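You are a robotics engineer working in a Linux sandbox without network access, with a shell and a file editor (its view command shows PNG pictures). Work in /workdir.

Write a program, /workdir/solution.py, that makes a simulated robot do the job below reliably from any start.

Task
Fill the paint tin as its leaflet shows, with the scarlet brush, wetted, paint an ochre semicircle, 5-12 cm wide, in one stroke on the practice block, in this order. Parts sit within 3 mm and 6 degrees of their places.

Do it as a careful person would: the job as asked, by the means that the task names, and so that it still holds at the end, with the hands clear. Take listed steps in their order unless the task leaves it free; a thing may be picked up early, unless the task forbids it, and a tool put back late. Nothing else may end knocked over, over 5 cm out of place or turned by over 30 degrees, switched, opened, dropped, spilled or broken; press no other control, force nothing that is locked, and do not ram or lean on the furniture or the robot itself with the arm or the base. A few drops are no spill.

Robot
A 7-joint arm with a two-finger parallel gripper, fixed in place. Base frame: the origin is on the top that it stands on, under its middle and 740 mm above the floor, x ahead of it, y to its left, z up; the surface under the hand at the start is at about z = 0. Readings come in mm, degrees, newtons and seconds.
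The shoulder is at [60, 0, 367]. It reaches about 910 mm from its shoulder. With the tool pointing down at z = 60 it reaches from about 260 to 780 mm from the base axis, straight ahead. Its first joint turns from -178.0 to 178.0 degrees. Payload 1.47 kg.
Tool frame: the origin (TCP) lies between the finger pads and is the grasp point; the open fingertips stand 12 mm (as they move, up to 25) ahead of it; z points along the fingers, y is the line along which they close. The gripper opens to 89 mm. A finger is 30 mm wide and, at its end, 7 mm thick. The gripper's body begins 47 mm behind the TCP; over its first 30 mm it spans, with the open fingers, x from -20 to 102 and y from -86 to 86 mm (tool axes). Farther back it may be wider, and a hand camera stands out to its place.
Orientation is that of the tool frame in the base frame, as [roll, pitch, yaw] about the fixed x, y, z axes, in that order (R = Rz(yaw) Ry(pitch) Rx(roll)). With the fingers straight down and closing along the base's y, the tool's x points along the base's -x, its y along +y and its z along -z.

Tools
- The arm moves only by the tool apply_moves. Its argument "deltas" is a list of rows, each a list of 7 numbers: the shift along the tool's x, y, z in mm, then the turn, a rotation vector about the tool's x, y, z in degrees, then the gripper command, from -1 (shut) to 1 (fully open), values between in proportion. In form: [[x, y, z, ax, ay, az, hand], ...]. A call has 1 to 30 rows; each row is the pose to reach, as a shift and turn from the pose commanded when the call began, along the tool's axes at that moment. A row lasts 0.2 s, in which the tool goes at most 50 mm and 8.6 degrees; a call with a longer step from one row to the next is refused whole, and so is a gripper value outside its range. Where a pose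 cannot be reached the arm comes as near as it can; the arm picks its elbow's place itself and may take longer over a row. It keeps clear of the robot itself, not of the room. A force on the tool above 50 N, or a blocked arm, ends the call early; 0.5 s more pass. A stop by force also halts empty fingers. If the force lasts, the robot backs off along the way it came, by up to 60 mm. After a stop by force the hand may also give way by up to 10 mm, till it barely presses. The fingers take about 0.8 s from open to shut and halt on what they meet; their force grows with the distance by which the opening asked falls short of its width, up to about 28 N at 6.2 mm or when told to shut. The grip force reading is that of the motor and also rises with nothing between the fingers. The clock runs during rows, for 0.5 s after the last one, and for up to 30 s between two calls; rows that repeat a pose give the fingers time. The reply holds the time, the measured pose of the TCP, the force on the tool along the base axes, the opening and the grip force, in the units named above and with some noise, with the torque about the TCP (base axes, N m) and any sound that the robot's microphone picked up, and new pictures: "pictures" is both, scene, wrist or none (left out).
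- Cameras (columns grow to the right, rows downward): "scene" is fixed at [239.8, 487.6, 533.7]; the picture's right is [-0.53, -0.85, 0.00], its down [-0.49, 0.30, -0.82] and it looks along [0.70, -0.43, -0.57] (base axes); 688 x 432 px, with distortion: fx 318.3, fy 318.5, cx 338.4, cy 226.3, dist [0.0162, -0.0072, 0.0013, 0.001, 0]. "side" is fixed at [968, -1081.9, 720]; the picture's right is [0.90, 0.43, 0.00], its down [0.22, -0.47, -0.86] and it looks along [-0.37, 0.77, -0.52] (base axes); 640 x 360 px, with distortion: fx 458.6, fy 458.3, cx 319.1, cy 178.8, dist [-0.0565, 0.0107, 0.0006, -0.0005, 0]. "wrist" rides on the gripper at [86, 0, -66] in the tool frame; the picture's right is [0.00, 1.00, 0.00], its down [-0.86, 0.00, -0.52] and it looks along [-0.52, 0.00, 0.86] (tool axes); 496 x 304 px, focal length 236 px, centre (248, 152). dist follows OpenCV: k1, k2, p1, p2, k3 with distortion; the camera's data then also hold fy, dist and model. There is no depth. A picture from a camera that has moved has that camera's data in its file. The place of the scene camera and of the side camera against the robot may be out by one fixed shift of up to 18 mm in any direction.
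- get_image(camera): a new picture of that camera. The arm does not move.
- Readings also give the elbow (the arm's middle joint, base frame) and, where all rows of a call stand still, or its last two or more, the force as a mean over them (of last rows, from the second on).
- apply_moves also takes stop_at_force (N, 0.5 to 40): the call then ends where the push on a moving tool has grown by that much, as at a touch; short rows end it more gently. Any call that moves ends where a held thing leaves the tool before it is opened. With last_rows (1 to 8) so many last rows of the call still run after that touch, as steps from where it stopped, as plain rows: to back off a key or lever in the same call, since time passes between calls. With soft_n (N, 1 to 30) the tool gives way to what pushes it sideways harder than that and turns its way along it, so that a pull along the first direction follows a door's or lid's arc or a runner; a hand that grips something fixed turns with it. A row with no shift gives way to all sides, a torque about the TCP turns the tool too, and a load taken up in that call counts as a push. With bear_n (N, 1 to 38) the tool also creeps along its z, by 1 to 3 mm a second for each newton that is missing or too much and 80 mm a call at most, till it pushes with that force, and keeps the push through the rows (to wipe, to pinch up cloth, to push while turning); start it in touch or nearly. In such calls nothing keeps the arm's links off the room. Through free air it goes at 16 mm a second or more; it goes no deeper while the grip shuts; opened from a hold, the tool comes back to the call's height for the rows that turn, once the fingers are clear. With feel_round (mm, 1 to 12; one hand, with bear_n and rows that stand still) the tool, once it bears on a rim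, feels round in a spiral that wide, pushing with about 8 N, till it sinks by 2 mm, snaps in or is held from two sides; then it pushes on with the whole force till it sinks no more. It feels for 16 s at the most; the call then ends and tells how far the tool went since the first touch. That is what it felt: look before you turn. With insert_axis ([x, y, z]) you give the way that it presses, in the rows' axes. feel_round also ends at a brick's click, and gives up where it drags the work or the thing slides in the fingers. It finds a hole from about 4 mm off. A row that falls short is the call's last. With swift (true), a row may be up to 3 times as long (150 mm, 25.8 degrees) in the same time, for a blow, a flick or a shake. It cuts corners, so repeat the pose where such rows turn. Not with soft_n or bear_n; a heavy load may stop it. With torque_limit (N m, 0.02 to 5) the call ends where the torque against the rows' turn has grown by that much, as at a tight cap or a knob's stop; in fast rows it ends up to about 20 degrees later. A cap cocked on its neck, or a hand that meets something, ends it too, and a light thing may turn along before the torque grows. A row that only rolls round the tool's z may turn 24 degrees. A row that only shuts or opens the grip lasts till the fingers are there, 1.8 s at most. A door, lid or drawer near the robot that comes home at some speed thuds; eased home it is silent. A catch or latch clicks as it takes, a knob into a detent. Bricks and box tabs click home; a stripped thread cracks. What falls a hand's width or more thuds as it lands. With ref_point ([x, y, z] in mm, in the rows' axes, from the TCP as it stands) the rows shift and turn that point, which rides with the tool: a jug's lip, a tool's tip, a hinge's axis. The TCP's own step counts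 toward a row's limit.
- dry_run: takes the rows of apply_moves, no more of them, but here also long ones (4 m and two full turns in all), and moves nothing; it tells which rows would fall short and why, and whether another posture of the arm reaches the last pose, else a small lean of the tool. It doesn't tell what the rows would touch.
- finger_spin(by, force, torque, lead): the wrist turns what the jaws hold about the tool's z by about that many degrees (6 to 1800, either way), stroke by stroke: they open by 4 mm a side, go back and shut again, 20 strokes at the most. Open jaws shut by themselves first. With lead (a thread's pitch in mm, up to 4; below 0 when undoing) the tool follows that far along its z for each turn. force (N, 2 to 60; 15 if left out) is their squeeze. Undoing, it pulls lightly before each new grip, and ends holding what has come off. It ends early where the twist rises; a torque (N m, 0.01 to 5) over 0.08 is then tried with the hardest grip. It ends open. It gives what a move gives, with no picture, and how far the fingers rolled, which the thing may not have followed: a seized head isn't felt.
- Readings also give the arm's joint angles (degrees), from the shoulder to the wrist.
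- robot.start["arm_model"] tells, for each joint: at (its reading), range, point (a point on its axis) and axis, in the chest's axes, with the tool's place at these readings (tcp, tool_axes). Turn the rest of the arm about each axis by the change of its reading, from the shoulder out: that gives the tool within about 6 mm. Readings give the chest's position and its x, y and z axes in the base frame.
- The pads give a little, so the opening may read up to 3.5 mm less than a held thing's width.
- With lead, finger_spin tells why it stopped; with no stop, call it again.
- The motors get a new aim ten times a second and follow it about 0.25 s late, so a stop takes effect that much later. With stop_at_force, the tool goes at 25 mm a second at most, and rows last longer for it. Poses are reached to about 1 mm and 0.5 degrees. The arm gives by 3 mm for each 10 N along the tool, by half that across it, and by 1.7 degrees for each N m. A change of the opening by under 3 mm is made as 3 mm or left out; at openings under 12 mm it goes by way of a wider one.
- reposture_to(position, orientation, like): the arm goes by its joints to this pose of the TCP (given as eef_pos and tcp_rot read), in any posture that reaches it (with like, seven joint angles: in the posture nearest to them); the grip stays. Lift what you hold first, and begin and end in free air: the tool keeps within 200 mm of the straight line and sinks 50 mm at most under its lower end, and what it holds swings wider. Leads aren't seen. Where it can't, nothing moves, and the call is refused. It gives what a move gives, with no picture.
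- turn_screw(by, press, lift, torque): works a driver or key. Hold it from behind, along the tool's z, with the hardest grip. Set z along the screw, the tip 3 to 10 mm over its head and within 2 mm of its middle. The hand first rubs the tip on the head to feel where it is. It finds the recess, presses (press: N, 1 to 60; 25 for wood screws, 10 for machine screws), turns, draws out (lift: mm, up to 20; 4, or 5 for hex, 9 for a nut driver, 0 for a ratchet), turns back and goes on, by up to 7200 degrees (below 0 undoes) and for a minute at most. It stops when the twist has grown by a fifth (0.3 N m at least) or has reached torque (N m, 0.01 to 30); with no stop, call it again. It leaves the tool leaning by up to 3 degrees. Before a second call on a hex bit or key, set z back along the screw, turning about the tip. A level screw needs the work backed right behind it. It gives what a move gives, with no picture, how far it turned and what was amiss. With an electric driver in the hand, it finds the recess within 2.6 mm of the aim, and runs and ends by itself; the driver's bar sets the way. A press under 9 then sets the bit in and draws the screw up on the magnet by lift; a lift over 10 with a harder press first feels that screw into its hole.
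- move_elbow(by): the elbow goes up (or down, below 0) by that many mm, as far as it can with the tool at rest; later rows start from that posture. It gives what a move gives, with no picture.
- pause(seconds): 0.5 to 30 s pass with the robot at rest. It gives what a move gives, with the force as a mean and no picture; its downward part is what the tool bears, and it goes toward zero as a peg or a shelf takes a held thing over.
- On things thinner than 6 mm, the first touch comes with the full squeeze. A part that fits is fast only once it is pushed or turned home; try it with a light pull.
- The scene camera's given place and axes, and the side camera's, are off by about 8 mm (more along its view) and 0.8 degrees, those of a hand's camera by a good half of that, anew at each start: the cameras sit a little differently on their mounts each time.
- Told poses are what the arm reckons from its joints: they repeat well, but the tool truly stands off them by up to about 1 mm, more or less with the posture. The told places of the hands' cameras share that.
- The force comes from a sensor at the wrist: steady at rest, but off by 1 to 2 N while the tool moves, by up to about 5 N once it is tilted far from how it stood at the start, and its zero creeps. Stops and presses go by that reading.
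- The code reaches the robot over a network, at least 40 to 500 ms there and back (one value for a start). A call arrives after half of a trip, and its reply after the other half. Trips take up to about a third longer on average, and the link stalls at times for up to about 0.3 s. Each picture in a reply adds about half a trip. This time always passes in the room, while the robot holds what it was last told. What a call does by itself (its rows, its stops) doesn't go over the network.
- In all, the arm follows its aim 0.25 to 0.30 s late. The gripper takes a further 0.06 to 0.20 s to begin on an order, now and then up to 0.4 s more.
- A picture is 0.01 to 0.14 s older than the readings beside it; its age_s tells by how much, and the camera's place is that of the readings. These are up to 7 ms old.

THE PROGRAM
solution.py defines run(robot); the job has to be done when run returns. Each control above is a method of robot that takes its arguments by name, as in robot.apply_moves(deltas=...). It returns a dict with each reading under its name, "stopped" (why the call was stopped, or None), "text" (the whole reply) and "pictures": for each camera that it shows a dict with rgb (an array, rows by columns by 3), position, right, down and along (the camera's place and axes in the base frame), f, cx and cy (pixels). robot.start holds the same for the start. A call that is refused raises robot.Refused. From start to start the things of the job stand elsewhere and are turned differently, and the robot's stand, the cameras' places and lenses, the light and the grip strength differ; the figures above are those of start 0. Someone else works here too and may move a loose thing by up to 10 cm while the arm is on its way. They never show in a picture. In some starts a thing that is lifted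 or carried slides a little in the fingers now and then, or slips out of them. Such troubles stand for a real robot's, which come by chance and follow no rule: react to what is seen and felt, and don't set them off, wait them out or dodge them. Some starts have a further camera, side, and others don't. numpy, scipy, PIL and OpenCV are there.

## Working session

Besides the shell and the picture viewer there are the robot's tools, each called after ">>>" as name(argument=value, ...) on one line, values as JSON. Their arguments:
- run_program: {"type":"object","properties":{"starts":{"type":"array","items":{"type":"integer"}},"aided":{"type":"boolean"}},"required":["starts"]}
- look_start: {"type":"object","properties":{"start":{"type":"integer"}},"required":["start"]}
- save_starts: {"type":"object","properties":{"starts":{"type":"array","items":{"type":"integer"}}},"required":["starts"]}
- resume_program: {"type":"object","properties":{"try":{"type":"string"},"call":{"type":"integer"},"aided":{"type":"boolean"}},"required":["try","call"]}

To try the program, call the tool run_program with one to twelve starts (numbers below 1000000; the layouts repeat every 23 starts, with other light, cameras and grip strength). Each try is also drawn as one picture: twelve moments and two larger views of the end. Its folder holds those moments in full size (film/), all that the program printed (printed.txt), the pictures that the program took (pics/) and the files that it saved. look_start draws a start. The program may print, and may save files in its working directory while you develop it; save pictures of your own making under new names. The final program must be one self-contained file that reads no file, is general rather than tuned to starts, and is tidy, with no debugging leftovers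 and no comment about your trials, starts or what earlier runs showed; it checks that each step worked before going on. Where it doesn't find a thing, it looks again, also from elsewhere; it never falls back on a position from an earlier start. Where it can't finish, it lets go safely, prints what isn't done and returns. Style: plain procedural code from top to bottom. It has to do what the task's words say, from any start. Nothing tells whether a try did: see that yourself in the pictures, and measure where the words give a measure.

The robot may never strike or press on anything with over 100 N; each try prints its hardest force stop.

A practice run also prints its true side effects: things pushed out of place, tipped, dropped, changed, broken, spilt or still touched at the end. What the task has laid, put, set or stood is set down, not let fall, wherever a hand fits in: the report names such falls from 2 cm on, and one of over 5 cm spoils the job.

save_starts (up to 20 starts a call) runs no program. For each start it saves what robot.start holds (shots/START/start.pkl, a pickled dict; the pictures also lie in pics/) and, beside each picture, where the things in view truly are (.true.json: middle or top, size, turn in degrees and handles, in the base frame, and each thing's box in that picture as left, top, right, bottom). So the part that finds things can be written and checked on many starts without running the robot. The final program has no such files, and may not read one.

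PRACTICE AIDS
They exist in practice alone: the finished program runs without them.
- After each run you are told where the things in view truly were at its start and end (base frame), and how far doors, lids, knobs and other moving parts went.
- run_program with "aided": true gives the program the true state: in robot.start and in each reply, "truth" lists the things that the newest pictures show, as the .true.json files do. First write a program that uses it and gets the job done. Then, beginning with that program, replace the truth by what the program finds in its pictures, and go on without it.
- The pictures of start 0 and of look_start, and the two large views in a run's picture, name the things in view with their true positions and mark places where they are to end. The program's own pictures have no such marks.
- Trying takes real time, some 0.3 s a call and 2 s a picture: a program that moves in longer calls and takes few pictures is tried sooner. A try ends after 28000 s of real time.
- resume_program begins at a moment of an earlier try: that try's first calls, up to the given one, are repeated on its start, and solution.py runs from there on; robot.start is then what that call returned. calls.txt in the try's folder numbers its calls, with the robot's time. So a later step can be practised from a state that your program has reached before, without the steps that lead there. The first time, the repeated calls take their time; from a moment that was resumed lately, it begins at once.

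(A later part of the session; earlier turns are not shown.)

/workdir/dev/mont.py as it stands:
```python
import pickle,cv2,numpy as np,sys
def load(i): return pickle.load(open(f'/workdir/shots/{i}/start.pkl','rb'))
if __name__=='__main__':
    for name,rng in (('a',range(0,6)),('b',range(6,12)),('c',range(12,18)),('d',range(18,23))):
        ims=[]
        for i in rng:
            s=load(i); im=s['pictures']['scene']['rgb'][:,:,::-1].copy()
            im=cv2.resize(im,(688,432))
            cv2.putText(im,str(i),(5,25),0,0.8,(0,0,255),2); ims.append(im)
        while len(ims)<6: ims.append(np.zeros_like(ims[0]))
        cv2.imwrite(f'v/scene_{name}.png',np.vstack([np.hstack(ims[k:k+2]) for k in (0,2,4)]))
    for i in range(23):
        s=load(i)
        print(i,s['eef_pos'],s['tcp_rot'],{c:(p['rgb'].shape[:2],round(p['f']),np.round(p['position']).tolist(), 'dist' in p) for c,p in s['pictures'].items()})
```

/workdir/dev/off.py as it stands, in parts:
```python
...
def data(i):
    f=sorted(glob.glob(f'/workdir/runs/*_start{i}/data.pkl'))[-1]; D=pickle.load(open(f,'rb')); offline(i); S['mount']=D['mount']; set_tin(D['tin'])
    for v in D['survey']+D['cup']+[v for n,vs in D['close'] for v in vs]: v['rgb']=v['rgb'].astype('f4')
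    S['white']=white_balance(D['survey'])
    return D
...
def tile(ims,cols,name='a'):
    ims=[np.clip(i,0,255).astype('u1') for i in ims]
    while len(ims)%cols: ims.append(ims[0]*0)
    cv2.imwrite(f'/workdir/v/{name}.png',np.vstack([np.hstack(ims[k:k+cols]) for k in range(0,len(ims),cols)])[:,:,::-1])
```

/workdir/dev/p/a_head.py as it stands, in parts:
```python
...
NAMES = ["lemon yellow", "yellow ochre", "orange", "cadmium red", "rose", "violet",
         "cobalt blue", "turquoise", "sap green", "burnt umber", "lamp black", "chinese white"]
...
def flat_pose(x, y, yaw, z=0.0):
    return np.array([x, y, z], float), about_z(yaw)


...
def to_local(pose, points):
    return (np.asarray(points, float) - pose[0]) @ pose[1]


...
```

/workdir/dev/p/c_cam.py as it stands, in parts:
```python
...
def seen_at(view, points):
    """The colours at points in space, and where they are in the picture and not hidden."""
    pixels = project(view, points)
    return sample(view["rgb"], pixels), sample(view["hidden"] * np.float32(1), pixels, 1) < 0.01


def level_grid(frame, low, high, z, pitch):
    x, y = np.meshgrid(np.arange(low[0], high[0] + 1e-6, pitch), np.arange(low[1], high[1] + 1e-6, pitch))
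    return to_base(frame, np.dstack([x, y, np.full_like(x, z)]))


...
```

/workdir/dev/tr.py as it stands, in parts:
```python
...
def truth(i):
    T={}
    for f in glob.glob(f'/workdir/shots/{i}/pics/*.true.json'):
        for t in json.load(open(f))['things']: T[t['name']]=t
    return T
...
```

```bash
cd /workdir; cat dev/lib0.py; echo ------; cat dev/e5.py; echo -----; cat dev/e7.py; cat dev/tr.py; cat dev/t8.py; python3 -c "
import sys; sys.path.insert(0,'dev')
from tr import truth
T=truth(2)
for n,t in T.items(): print(n,{k:v for k,v in t.items() if k not in ('name','box')})
"
```

```text
import numpy as np, cv2, pickle, json
from scipy.spatial.transform import Rotation as Rot
S={}
def pose():
    r=S['last']; return np.array(r['eef_pos'],float), Rot.from_euler('xyz',r['tcp_rot'],degrees=True).as_matrix()
def Rz(d): return Rot.from_euler('z',d,degrees=True).as_matrix()
def Rx(d): return Rot.from_euler('x',d,degrees=True).as_matrix()
def Ry(d): return Rot.from_euler('y',d,degrees=True).as_matrix()
def down(yaw): return Rz(yaw)@np.diag([-1.,1,-1])
def call(name,**k):
    r=getattr(S['robot'],name)(**k); S['last']=r
    if r.get('stopped'): print('STOP',r['stopped'])
    return r
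def go(p,R,g=None,step=40,turn=8,hold=1,**k):
    if g is not None: S['g']=g
    p=np.array(p,float)
    while True:
        p0,R0=pose(); d=R0.T@(p-p0); w=Rot.from_matrix(R0.T@R).as_rotvec(degrees=True)
        n=int(max(1,np.ceil(np.linalg.norm(d)/step),np.ceil(np.linalg.norm(w)/turn)))
        m=min(n,30-hold)
        rows=[[*(d*i/n),*(w*i/n),S['g']] for i in range(1,m+1)]
        rows+=[rows[-1]]*hold
        r=call('apply_moves',deltas=[[float(x) for x in q] for q in rows],**k)
        if m==n or r.get('stopped'): break
    p1,R1=pose(); e=np.linalg.norm(p1-p)
    if e>3: print('short',np.round(p1-p,1),r['text'][:300])
    return r
CAMP=np.array([86,0,-66.]); CAMR=np.array([[0,-0.8557,-0.5175],[1,0,0],[0,-0.5175,0.8557]])
def campose(c,at,up):
    z=np.array(at,float)-c; z/=np.linalg.norm(z)
    x=np.cross(-np.array(up,float),z); x/=np.linalg.norm(x); y=np.cross(z,x)
    R=np.c_[x,y,z]@CAMR.T
    R=Rot.from_matrix(R).as_matrix()
    return np.array(c,float)-R@CAMP,R
def snap(name,cam='wrist'):
    r=S['robot'].get_image(camera=cam)
    d=dict(r['pictures'][cam]); d['eef']=S['last']['eef_pos']; d['rot']=S['last']['tcp_rot']; d['gap']=S['last']['finger_gap'];d['truth']=r.get('truth')
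    pickle.dump(d,open(name+'.pkl','wb'))
    return r
def init(robot):
    S['robot']=robot; S['last']=robot.start; S['g']=1.0
------
def G(gap): return gap/44.5-1
def touch(maxd,f=3,n=None,**k):
    p,R=pose(); d=R.T@np.array([0,0,-1.]); n=n or int(min(30,maxd/0.7))
    return call('apply_moves',deltas=[[*(float(x) for x in d*maxd*(i+1)/n),0,0,0,S['g']] for i in range(n)],stop_at_force=f,**k)
def grip(gap):
    S['g']=G(gap); return call('apply_moves',deltas=[[0,0,0,0,0,0,S['g']]]*2)
def tr(name):
    r=S['robot'].get_image(camera='wrist')
    return [t for t in r['truth'] if name in t['name']][0]
def info(s):
    r=S['last']; print(s,r['eef_pos'],r['wrist_force'],r['finger_gap'],r['grasp_force'],r.get('sound'),r['text'].split('chest axes')[-1][55:])
def pick_R(yaws,*ps):
    for y in yaws:
        if all(best_ik(p,down(y)) is not None for p in ps): return down(y)
def run(robot):
    start(robot)
    tt={t['name']:t for t in robot.start['truth']}
    tin=tt['studio paint tin']; TY=tin['yaw']; W=lambda x,y,z:np.array([*tin['centre'][:2],0])+Rz(TY)@[x,y,z]
    for k,(name,wx,wy,off,hold) in enumerate((('green',-35.7,36,(0,0),6.5),('orange',-11.9,36,(1.5,0),4),('red',11.9,36,(0,1.5),6.5),('turq',-35.7,-10,(2.5,0),6.5))):
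        t=[v for n,v in tt.items() if name in n][0]; c=np.array(t['centre'],float); c[2]=23
        R=pick_R((t['yaw'],t['yaw']+180),c+[0,0,20],c+[0,0,70])
        if R is None: print('no R'); continue
        rep(c+[0,0,90],R); grip(44); go(c+[0,0,70],R); t=tr(name); c[:2]=t['centre'][:2]
        go(c+[0,0,40],R); go(c+[0,0,25-hold],R,step=10); info('at'); grip(0); info('shut'); go(c+[0,0,90],R); info('up')
        R=down(TY+180); p=W(wx+off[0],wy+off[1],21+11+25-hold)
        rep(p+[0,0,40],R); go(p+[0,0,3],R); snap(f'h{k}'); print(tr(name))
        touch(12,4); info('down'); call('pause',seconds=0.5); info('rest'); print(tr(name)); grip(36); go(p+[0,0,40],R); snap(f'i{k}'); print(tr(name),tr('tin'))
    t=tt['travel brush tube']; c=np.array(t['centre'],float); R=down(TY+180)
    rep(c+[0,0,90],R); grip(30); snap('u0'); go(c+[0,0,23],R,step=15); grip(0); info('tube'); go(c+[0,0,80],R); snap('u1')
    p=W(0,-46.5,21+25); rep(p+[0,0,50],R); go(p+[0,0,8],R); snap('u2'); touch(12,3); info('down'); grip(15); go(p+[0,0,50],R); print(tr('tube')); snap('u3')
    # brush
    g=W(284,90,27); R=down(TY+180)@Ry(30)
    rep(g+[0,0,110],R); grip(40); snap('b0'); go(g-R@[0,0,60],R); go(g-R@[0,0,20],R,step=10); info('brush'); grip(0); info('shut'); snap('b1'); go(g-R@[0,0,20]+[0,0,60],R); snap('b2'); print(tr('scarlet'))
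    print(S['last']['joint angles'])
    p0,R0=pose(); tip=R0.T@(W(175,90,25.5)+[0,0,60]-p0); print('tip',tip); Rg=R0; pg=p0
    def att(pt,inc,yaws):
        best=None
        for y in yaws:
            R=down(TY+180+y)@Ry(30+inc); q=best_ik(pt-R@tip,R)
            if q is None: continue
            P=fk(q)[2]; print(y,q,P[5])
            if P[5][2]>100 and best is None: best=R
        return best
    def tipgo(pt,R,**k): go(np.array(pt)-R@tip,R,**k)
    R=att(W(150,140,30),50,(0,-20,-40,20,-60,-80))
    if R is None: return
    rep(W(150,140,130)-R@tip,R); snap('w0','side'); tipgo(W(142,140,80),R); tipgo(W(142,140,28),R,step=10); info('dip'); snap('w1','side');snap('w1w'); call('pause',seconds=1); tipgo(W(142,140,130),R,step=20)
    R=att(W(-35.7,36,25),40,(0,-20,-40,20,-60,-80))
    rep(W(-35.7,36,130)-R@tip,R); tipgo(W(-35.7,36,35),R); touch(16,1.5,n=30); info('pan'); p,_=pose(); print('tip at',p+R@tip-W(-35.7,36,0)); snap('w2','side')
    z=(p+R@tip)[2]
    for k in range(3):
        tipgo(W(-35.7,42,z),R,step=4); info('rub'); tipgo(W(-35.7,30,z),R,step=4)
    tipgo(W(-35.7,36,100),R); snap('w3','side')
    R=att(W(205,-10,20),40,(0,-20,-40,20,-60,-80))
    rep(W(140,-50,100)-R@tip,R); tipgo(W(140,-50,30),R); touch(20,1.5,n=30); info('paper'); p,_=pose(); z=(p+R@tip)[2]; print('z',z)
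    for k,dz in enumerate((0,1,2,3,5)):
        tipgo(W(140+k*20,-50,z+10),R); tipgo(W(140+k*20,-50,z+dz),R,step=4); tipgo(W(140+k*20,30,z+dz),R,step=6); info(f'line{dz}'); tipgo(W(140+k*20,30,z+10),R)
    tipgo(W(205,0,100),R); rep(pg+[0,0,30],Rg); go(pg-[0,0,57],Rg); touch(6,2); info('rest'); grip(30); go(pg,Rg)
    R=down(TY+180); rep(W(150,-10,150),R); snap('e0'); rep(W(100,90,150),R); snap('e1')
-----
def G(gap): return gap/44.5-1
def touch(maxd,f=3,n=None,**k):
    p,R=pose(); d=R.T@np.array([0,0,-1.]); n=n or int(min(30,maxd/0.7))
    return call('apply_moves',deltas=[[*(float(x) for x in d*maxd*(i+1)/n),0,0,0,S['g']] for i in range(n)],stop_at_force=f,**k)
def grip(gap):
    S['g']=G(gap); return call('apply_moves',deltas=[[0,0,0,0,0,0,S['g']]]*2)
def tr(name):
    r=S['robot'].get_image(camera='wrist')
    return [t for t in r['truth'] if name in t['name']][0]
def info(s):
    r=S['last']; print(s,r['eef_pos'],r['wrist_force'],r['finger_gap'],r['grasp_force'],r.get('sound'),r['text'].split('chest axes')[-1][55:])
def pick_R(yaws,*ps):
    for y in yaws:
        if all(best_ik(p,down(y)) is not None for p in ps): return down(y)

def rel(ds,**k):
    R=pose()[1]; return call('apply_moves',deltas=[[*(float(v) for v in R.T@np.array(d,float)),0,0,0,S['g']] for d in ds],**k)
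def run(robot):
    start(robot)
    tt={t['name']:t for t in robot.start['truth']}
    tin=tt['studio paint tin']; TY=tin['yaw']; W=lambda x,y,z:np.array([*tin['centre'][:2],0])+Rz(TY)@[x,y,z]; D=lambda x,y,z:Rz(TY)@[x,y,z]
    t=tt['sap green whole pan']; c=np.array(t['centre'],float); c[2]=23
    R=pick_R((t['yaw'],t['yaw']+180),c+[0,0,20],c+[0,0,70])
    rep(c+[0,0,90],R); grip(44); go(c+[0,0,40],R); go(c+[0,0,20],R,step=10); grip(0); go(c+[0,0,90],R)
    R=down(TY+180); p=W(-35.7,36,52); rep(p+[0,0,40],R); go(p+[0,0,3],R); touch(12,4); info('down'); grip(36); go(p+[0,0,40],R)
    g=W(284,90,27); R=down(TY+180)@Ry(30)
    rep(g+[0,0,110],R); grip(40); go(g-R@[0,0,60],R); go(g-R@[0,0,20],R,step=10); grip(0); snap('b1'); go(g-R@[0,0,20]+[0,0,60],R); snap('b2')
    p0,R0=pose(); tip=R0.T@(W(175,90,25.5)+[0,0,60]-p0); Rg=R0; pg=p0
    def tipgo(pt,R,**k): go(np.array(pt)-R@tip,R,**k)
    def tz(): p,Q=pose(); return (p+Q@tip)[2]
    def f(s): r=call('pause',seconds=0.5); print(s,round(tz(),2),r['wrist_force'])
    R=down(TY+180-20)@Ry(80)
    tipgo(W(146,140,130),R); tipgo(W(146,140,80),R); tipgo(W(146,140,26),R,step=10); f('dip'); tipgo(W(146,140,130),R,step=20)
    R=down(TY+180)@Ry(70)
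    tipgo(W(-35.7,36,130),R); tipgo(W(-35.7,36,33),R); f('above'); touch(14,1.5,n=30); f('pan'); snap('b3')
    rel([D(0,0,-1.2)]*2); f('pre')
    rel([D(0,6*np.sin(i*np.pi/5),0) for i in range(1,31)]); f('rubbed'); snap('b4')
    tipgo(W(-35.7,36,100),R); tipgo(W(140,-50,100),R)
    for k,dz in enumerate((0.7,1.2,1.7,2.5,4)):
        x=140+k*28
        tipgo(W(x,-50,30),R); tipgo(W(x,-50,23),R); f('above'); touch(12,1.5,n=30); 
        rel([D(0,0,-dz)]+[D(0,3*i,-dz) for i in range(1,29)]); f(f'line{dz}'); rel([D(0,0,10)]*2)
    snap('b5'); tipgo(W(205,0,100),R); go(W(200,-10,170),down(135)@Ry(-10)); snap('e0');  go(W(200,20,170),down(135)@Ry(-10)); snap('e1')
import json,glob,numpy as np
def truth(i):
    T={}
    for f in glob.glob(f'/workdir/shots/{i}/pics/*.true.json'):
        for t in json.load(open(f))['things']: T[t['name']]=t
    return T
if __name__=='__main__':
  for i in range(23):
    T=truth(i)
    t=T['studio paint tin']; a=np.radians(t['yaw']); R=np.array([[np.cos(a),np.sin(a)],[-np.sin(a),np.cos(a)]])
    c=np.array(t['centre'][:2])
    print(i,len(T),'tin',t['centre'],t['yaw'],t['size'],'robot in tin frame',np.round(R@(-c)))
    for n,o in T.items():
        if 'pan' in n or 'tin' in n: continue
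        print('    ',n,o['centre'],np.round(R@(np.array(o['centre'][:2])-c)),(o['yaw']-t['yaw']+180)%360-180,o['tilt'],o['size'],o['foot_top_z'],round(np.hypot(*o['centre'][:2])))
    P=[o for n,o in T.items() if 'pan' in n]
    r=[round(np.hypot(*o['centre'][:2])) for o in P]
    print('     pans r',sorted(r), 'z',sorted(set(o['centre'][2] for o in P)), 'tilt',set(o['tilt'] for o in P))
exec(open('dev/off.py').read())
out=[]
for i in map(int,sys.argv[1:]):
    D=data(i); vs=D['survey']; tin=S['tin']; T=truth(i); room_obstacles(); t=time.time()
    find_mat(vs)
    for n in THINGS: set_thing(n,locate_thing(n,vs,flat_pose(*tin[0][:2],heading(tin[1][:,0])),450))
    spots=loose_spots(vs); N=[n for n in T if 'pan' in n]; P=np.array([T[n]['centre'] for n in N]); d=np.linalg.norm(np.array(spots)[:,None,:2]-P[None,:,:2],axis=2)
    print(i,[to_local(tin,S[n][0])[:2].round().tolist() for n in THINGS],'rank',sorted(d.argmin(0).tolist())[-3:],d.min(0).max().round(),len(spots),round(time.time()-t,1))
    for v in vs+[v for n,w in D['close'] for v in w]:
        for n in N:
            o=v['truth'].get(n)
            if not o or o['tilt']>50: continue
            c=np.array(o['centre']); e=v['pose'][0]-c
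            if np.linalg.norm(e)>330 or unit(e)[2]<.7 or stand_hides(v['pose'][0],c): continue
            rgb,ok=seen_at(v,c+grid_points((-2,0,2),(-2,0,2),(5,)))
            if ok.all() and rgb.std(0).max()<10: out.append((NAMES.index(n[:-10]),np.median(rgb,0)/S['white'],i,np.degrees(np.arccos(unit(e)[2]))))
pickle.dump(out,open('dev/cols.pkl','wb'))
studio paint tin {'centre': [490.0, 230.0, 17.0], 'size': [160.0, 122.0, 9.0], 'yaw': 0.0, 'tilt': 0, 'foot_top_z': [12.0, 21.0]}
lemon yellow whole pan {'centre': [389.0, 127.0, 6.0], 'size': [19.0, 30.0, 11.0], 'yaw': 126.0, 'tilt': 0, 'foot_top_z': [0.0, 11.0]}
yellow ochre whole pan {'centre': [165.0, 206.0, 18.0], 'size': [19.0, 30.0, 11.0], 'yaw': 116.0, 'tilt': 0, 'foot_top_z': [12.0, 23.0]}
orange whole pan {'centre': [450.0, 475.0, 13.0], 'size': [19.0, 30.0, 11.0], 'yaw': -22.0, 'tilt': 28, 'foot_top_z': [0.0, 26.0]}
cadmium red whole pan {'centre': [193.0, 417.0, 18.0], 'size': [19.0, 30.0, 11.0], 'yaw': 153.0, 'tilt': 0, 'foot_top_z': [12.0, 23.0]}
rose whole pan {'centre': [169.0, 153.0, 18.0], 'size': [19.0, 30.0, 11.0], 'yaw': -171.0, 'tilt': 0, 'foot_top_z': [12.0, 23.0]}
violet whole pan {'centre': [568.0, 135.0, 13.0], 'size': [19.0, 30.0, 11.0], 'yaw': 155.0, 'tilt': 29, 'foot_top_z': [0.0, 26.0]}
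cobalt blue whole pan {'centre': [245.0, 424.0, 18.0], 'size': [19.0, 30.0, 11.0], 'yaw': -46.0, 'tilt': 0, 'foot_top_z': [12.0, 23.0]}
turquoise whole pan {'centre': [119.0, 257.0, 18.0], 'size': [19.0, 30.0, 11.0], 'yaw': -43.0, 'tilt': 0, 'foot_top_z': [12.0, 23.0]}
sap green whole pan {'centre': [236.0, 217.0, 18.0], 'size': [19.0, 30.0, 11.0], 'yaw': 142.0, 'tilt': 0, 'foot_top_z': [12.0, 23.0]}
burnt umber whole pan {'centre': [297.0, 122.0, 10.0], 'size': [19.0, 30.0, 11.0], 'yaw': 122.0, 'tilt': 90, 'foot_top_z': [0.0, 19.0]}
lamp black whole pan {'centre': [235.0, 134.0, 13.0], 'size': [19.0, 30.0, 11.0], 'yaw': 141.0, 'tilt': 28, 'foot_top_z': [0.0, 26.0]}
chinese white whole pan {'centre': [367.0, 345.0, 18.0], 'size': [19.0, 30.0, 11.0], 'yaw': -120.0, 'tilt': 0, 'foot_top_z': [12.0, 23.0]}
travel brush tube {'centre': [290.0, 380.0, 24.0], 'size': [100.0, 9.0, 9.0], 'yaw': 0.0, 'tilt': 9, 'foot_top_z': [19.0, 30.0]}
scarlet brush {'centre': [765.0, 320.0, 27.0], 'size': [10.0, 10.0, 200.0], 'yaw': 180.0, 'tilt': 91, 'foot_top_z': [20.0, 34.0]}
practice block {'centre': [695.0, 220.0, 16.0], 'size': [170.0, 125.0, 8.0], 'yaw': 0.0, 'tilt': 0, 'foot_top_z': [12.0, 20.0]}
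```

View /workdir/start0/pics/000_scene.png

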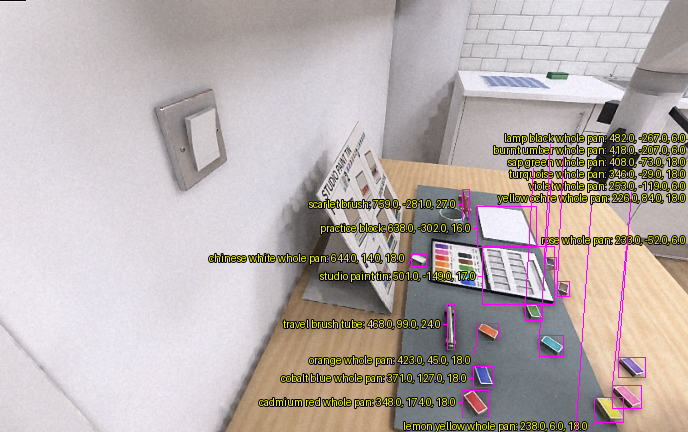

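```bash
cd /workdir; cat > dev/t10.py <<'E'
exec(open('dev/off.py').read())
for i in range(23):
    T=truth(i); t=T['studio paint tin']; tin=flat_pose(*t['centre'][:2],t['yaw'])
    P={n:o for n,o in T.items() if 'pan' in n}; C=np.array([o['centre'] for o in P.values()])
    d=np.linalg.norm(C[:,None,:2]-C[None,:,:2],axis=2)+np.eye(len(C))*999
    r=np.linalg.norm(C[:,:2]-[60,0],axis=1)
    print(i,len(P),'tin r',round(np.hypot(tin[0][0]-60,tin[0][1])),'mind',round(d.min()),'r',round(r.min()),np.sort(r)[-3:].round(),' '.join(f"{n.split()[-3][:3]}:{o['tilt']}@{to_local(tin,o['centre'])[:2].round().astype(int).tolist()}r{round(r[k])}" for k,(n,o) in enumerate(P.items()) if o['tilt']))
E
python3 dev/t10.py; cat runs/012_start22/calls.txt | head -20; ls runs/012_start22; sed -n 1,5p runs/012_start22/printed.txt
```

```text
0 12 tin r 465 mind 52 r 178 [414. 499. 584.] 
1 12 tin r 488 mind 52 r 118 [468. 514. 639.] umb:45@[-299, -92]r190 bla:27@[19, -101]r467
2 12 tin r 488 mind 52 r 188 [463. 526. 615.] ora:28@[-40, 245]r615 vio:29@[78, -95]r526 umb:90@[-193, -108]r267 bla:28@[-255, -96]r220
3 12 tin r 398 mind 53 r 501 [756. 757. 760.] och:23@[-276, -101]r640 whi:46@[-22, 239]r560
4 12 tin r 447 mind 50 r 478 [753. 790. 807.] tur:90@[-290, -102]r710 bla:27@[-85, -98]r507
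5 12 tin r 398 mind 47 r 422 [763. 773. 796.] ora:46@[-193, 239]r688 gre:27@[-251, -101]r615 bla:32@[-55, -95]r422
6 12 tin r 378 mind 51 r 402 [680. 713. 745.] och:90@[-74, -106]r402
7 12 tin r 488 mind 48 r 121 [388. 522. 669.] whi:34@[-212, 244]r522
8 12 tin r 373 mind 57 r 218 [730. 732. 739.] 
9 12 tin r 354 mind 46 r 482 [700. 704. 721.] ros:24@[-331, -99]r645
10 12 tin r 453 mind 47 r 427 [733. 796. 811.] ros:41@[-199, -89]r631 vio:26@[5, -97]r427
11 12 tin r 369 mind 54 r 207 [727. 733. 742.] ros:33@[-176, -94]r502
12 12 tin r 485 mind 57 r 175 [364. 417. 506.] vio:90@[-180, -107]r280
13 12 tin r 398 mind 47 r 515 [729. 738. 756.] och:27@[-250, -98]r614
14 12 tin r 444 mind 64 r 344 [757. 795. 803.] ora:90@[-23, 252]r605 ros:90@[-196, -98]r610
15 12 tin r 398 mind 58 r 256 [716. 766. 789.] vio:42@[-240, -90]r599 gre:29@[-88, -94]r448
16 12 tin r 354 mind 44 r 280 [673. 683. 686.] och:180@[36, -113]r280
17 12 tin r 485 mind 57 r 225 [471. 503. 558.] och:33@[-145, -93]r317
18 12 tin r 505 mind 55 r 216 [442. 493. 619.] ros:90@[-103, -104]r367
19 12 tin r 391 mind 53 r 470 [725. 746. 747.] tur:41@[-260, -89]r620
20 12 tin r 413 mind 54 r 251 [747. 748. 784.] och:30@[-293, -97]r667 gre:44@[-374, -91]r748 umb:90@[83, -100]r297 bla:90@[-16, -107]r392 whi:34@[-16, 244]r578
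21 12 tin r 354 mind 52 r 244 [637. 667. 685.] och:26@[77, -99]r244
22 12 tin r 488 mind 60 r 166 [383. 404. 627.] ros:90@[-67, -107]r383 bla:90@[-316, -109]r166
1 5.1 s reposture_to
2 7.2 s reposture_to
3 8.2 s apply_moves
4 11.6 s reposture_to
5 13.7 s reposture_to
6 15.7 s reposture_to
7 16.7 s apply_moves
8 18.3 s reposture_to
9 19.4 s apply_moves
10 21.6 s reposture_to
11 22.6 s apply_moves
12 26.5 s reposture_to
13 27.6 s apply_moves
14 29.2 s reposture_to
15 30.2 s apply_moves
16 33.0 s reposture_to
17 34.0 s apply_moves
18 36.0 s reposture_to
19 37.8 s reposture_to
20 38.8 s apply_moves
calls.txt
data.pkl
film
film.png
pics
printed.txt
solution.py
tin [491.43 229.64   2.58] 0.22574765775126304
cal [490.89 230.15  -0.45] 0.06430701650736946 [ 1.99 -3.11  1.64 -0.53 -0.4   0.19]
posture off [  30.      1.45   -0.    170.77   -0.04    7.77 -161.07] [  20.6    1.2    8.7  171.1   -3.     7.6 -158.6]
real 155
```

```bash
cd /workdir; python3 - <<'E'
import sys; sys.path.insert(0,'dev')
from tr import truth
print([(i,truth(i)['travel brush tube']['tilt'],truth(i)['travel brush tube']['yaw']-truth(i)['studio paint tin']['yaw']) for i in range(23)])
E
grep -h "tube" runs/008_start0/printed.txt | cut -c1-330; ls runs/008_start0; cat > dev/t11.py <<'E'
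exec(open('dev/off.py').read())
ims=[]
for i in (2,4,6,14):
    D=data(i)
    for n,vs in D['close']:
        if 'tube' in n:
            v=vs[0]; t=v['truth'][n]; fr=flat_pose(*t['centre'][:2],t['yaw'])
            ims.append(seen_at(v,level_grid(fr,(-62,-16),(62,16),26,0.125))[0][::-1])
tile(ims,1)
E
python3 dev/t11.py
```

```text
[(0, 9, 0.0), (1, 9, 0.0), (2, 9, 0.0), (3, 9, 0.0), (4, 9, 0.0), (5, 9, 0.0), (6, 8, 0.0), (7, 9, 0.0), (8, 9, 0.0), (9, 9, 0.0), (10, 9, 0.0), (11, 9, 0.0), (12, 8, 0.0), (13, 9, 0.0), (14, 9, 0.0), (15, 9, 0.0), (16, 8, 0.0), (17, 8, 0.0), (18, 8, 0.0), (19, 8, 0.0), (20, 9, 0.0), (21, 9, 0.0), (22, 9, 0.0)]
tube [468.1, 98.7, 46.7] [-0.6, -1.5, 0.8] 8.9 28.0 None 
{'name': 'travel brush tube', 'centre': [470.0, -181.0, 20.0], 'size': [100.0, 9.0, 9.0], 'yaw': -45.0, 'tilt': 27, 'foot_top_z': [14.0, 27.0]}
b0.pkl
b1.pkl
b2.pkl
calls.txt
e0.pkl
e1.pkl
film
film.png
h0.pkl
h1.pkl
h2.pkl
h3.pkl
i0.pkl
i1.pkl
i2.pkl
i3.pkl
pics
printed.txt
solution.py
u0.pkl
u1.pkl
u2.pkl
u3.pkl
w0.pkl
w1.pkl
w1w.pkl
w2.pkl
w3.pkl
```

View /workdir/v/a.png

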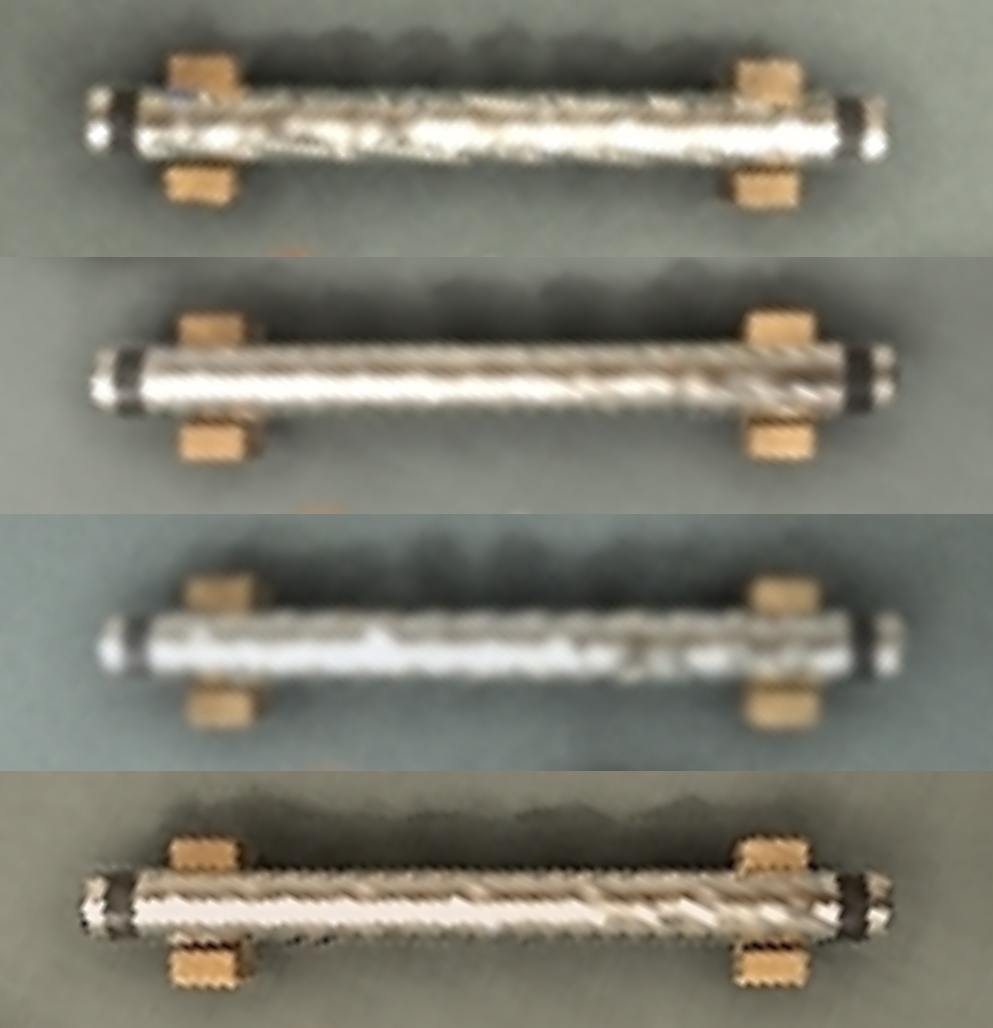

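```bash
cd /workdir
cat > dev/t12.py <<'E'
exec(open('dev/off.py').read())
C=pickle.load(open('dev/cols.pkl','rb'))
for k in range(12):
    a=np.array([[*c[1],c[3]] for c in C if c[0]==k]); rgb=a[:,:3]; ch=np.ptp(rgb,axis=1); hue=np.degrees(np.arctan2(.866*(rgb[:,1]-rgb[:,2]),rgb[:,0]-(rgb[:,1]+rgb[:,2])/2))
    s=a[:,3]>20
    print(NAMES[k],len(a),'ch',np.percentile(ch,[0,10,50,100]).round(),'slant ch',np.percentile(ch[s],[0,10,50,100]).round(),'max',np.percentile(rgb.max(1),[0,50,100]).round(),'hue',np.percentile(hue,[0,50,100]).round(),'sat',np.percentile(ch/rgb.max(1),[0,100]).round(2))
E
python3 dev/t12.py
```

```text
lemon yellow 41 ch [ 27.  73. 136. 194.] slant ch [ 27.  72. 136. 194.] max [182. 242. 255.] hue [54. 60. 72.] sat [0.11 0.87]
yellow ochre 20 ch [ 97. 119. 137. 154.] slant ch [ 97. 120. 137. 154.] max [146. 201. 238.] hue [34. 37. 46.] sat [0.49 0.76]
orange 27 ch [109. 140. 168. 206.] slant ch [109. 142. 169. 206.] max [205. 231. 255.] hue [15. 19. 23.] sat [0.52 0.82]
cadmium red 16 ch [118. 119. 133. 181.] slant ch [118. 119. 141. 181.] max [178. 230. 247.] hue [-2.  0.  3.] sat [0.51 0.77]
rose 23 ch [ 65.  89. 111. 132.] slant ch [ 76.  89. 115. 132.] max [184. 240. 255.] hue [-72. -32. -17.] sat [0.26 0.59]
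violet 25 ch [ 73.  77.  89. 113.] slant ch [ 73.  79.  90. 113.] max [127. 182. 238.] hue [-101.  -96.  -84.] sat [0.4 0.6]
cobalt blue 20 ch [ 83. 107. 136. 162.] slant ch [ 83. 101. 137. 162.] max [133. 213. 247.] hue [-130. -129. -128.] sat [0.55 0.71]
turquoise 29 ch [ 86.  98. 113. 146.] slant ch [ 86.  94. 111. 146.] max [151. 183. 250.] hue [-178. -173.  178.] sat [0.39 0.71]
sap green 31 ch [ 53.  64.  87. 119.] slant ch [ 53.  64.  81. 102.] max [118. 164. 206.] hue [101. 106. 118.] sat [0.28 0.64]
burnt umber 23 ch [27. 30. 39. 60.] slant ch [29. 32. 38. 54.] max [ 76. 114. 170.] hue [ 9. 17. 20.] sat [0.2  0.56]
lamp black 21 ch [ 2.  3.  8. 17.] slant ch [ 2.  4.  8. 17.] max [ 67.  86. 126.] hue [-119.   22.   42.] sat [0.02 0.21]
chinese white 51 ch [ 0.  1. 10. 37.] slant ch [ 0.  1.  9. 37.] max [163. 241. 274.] hue [-162.   24.  154.] sat [0.   0.15]
```

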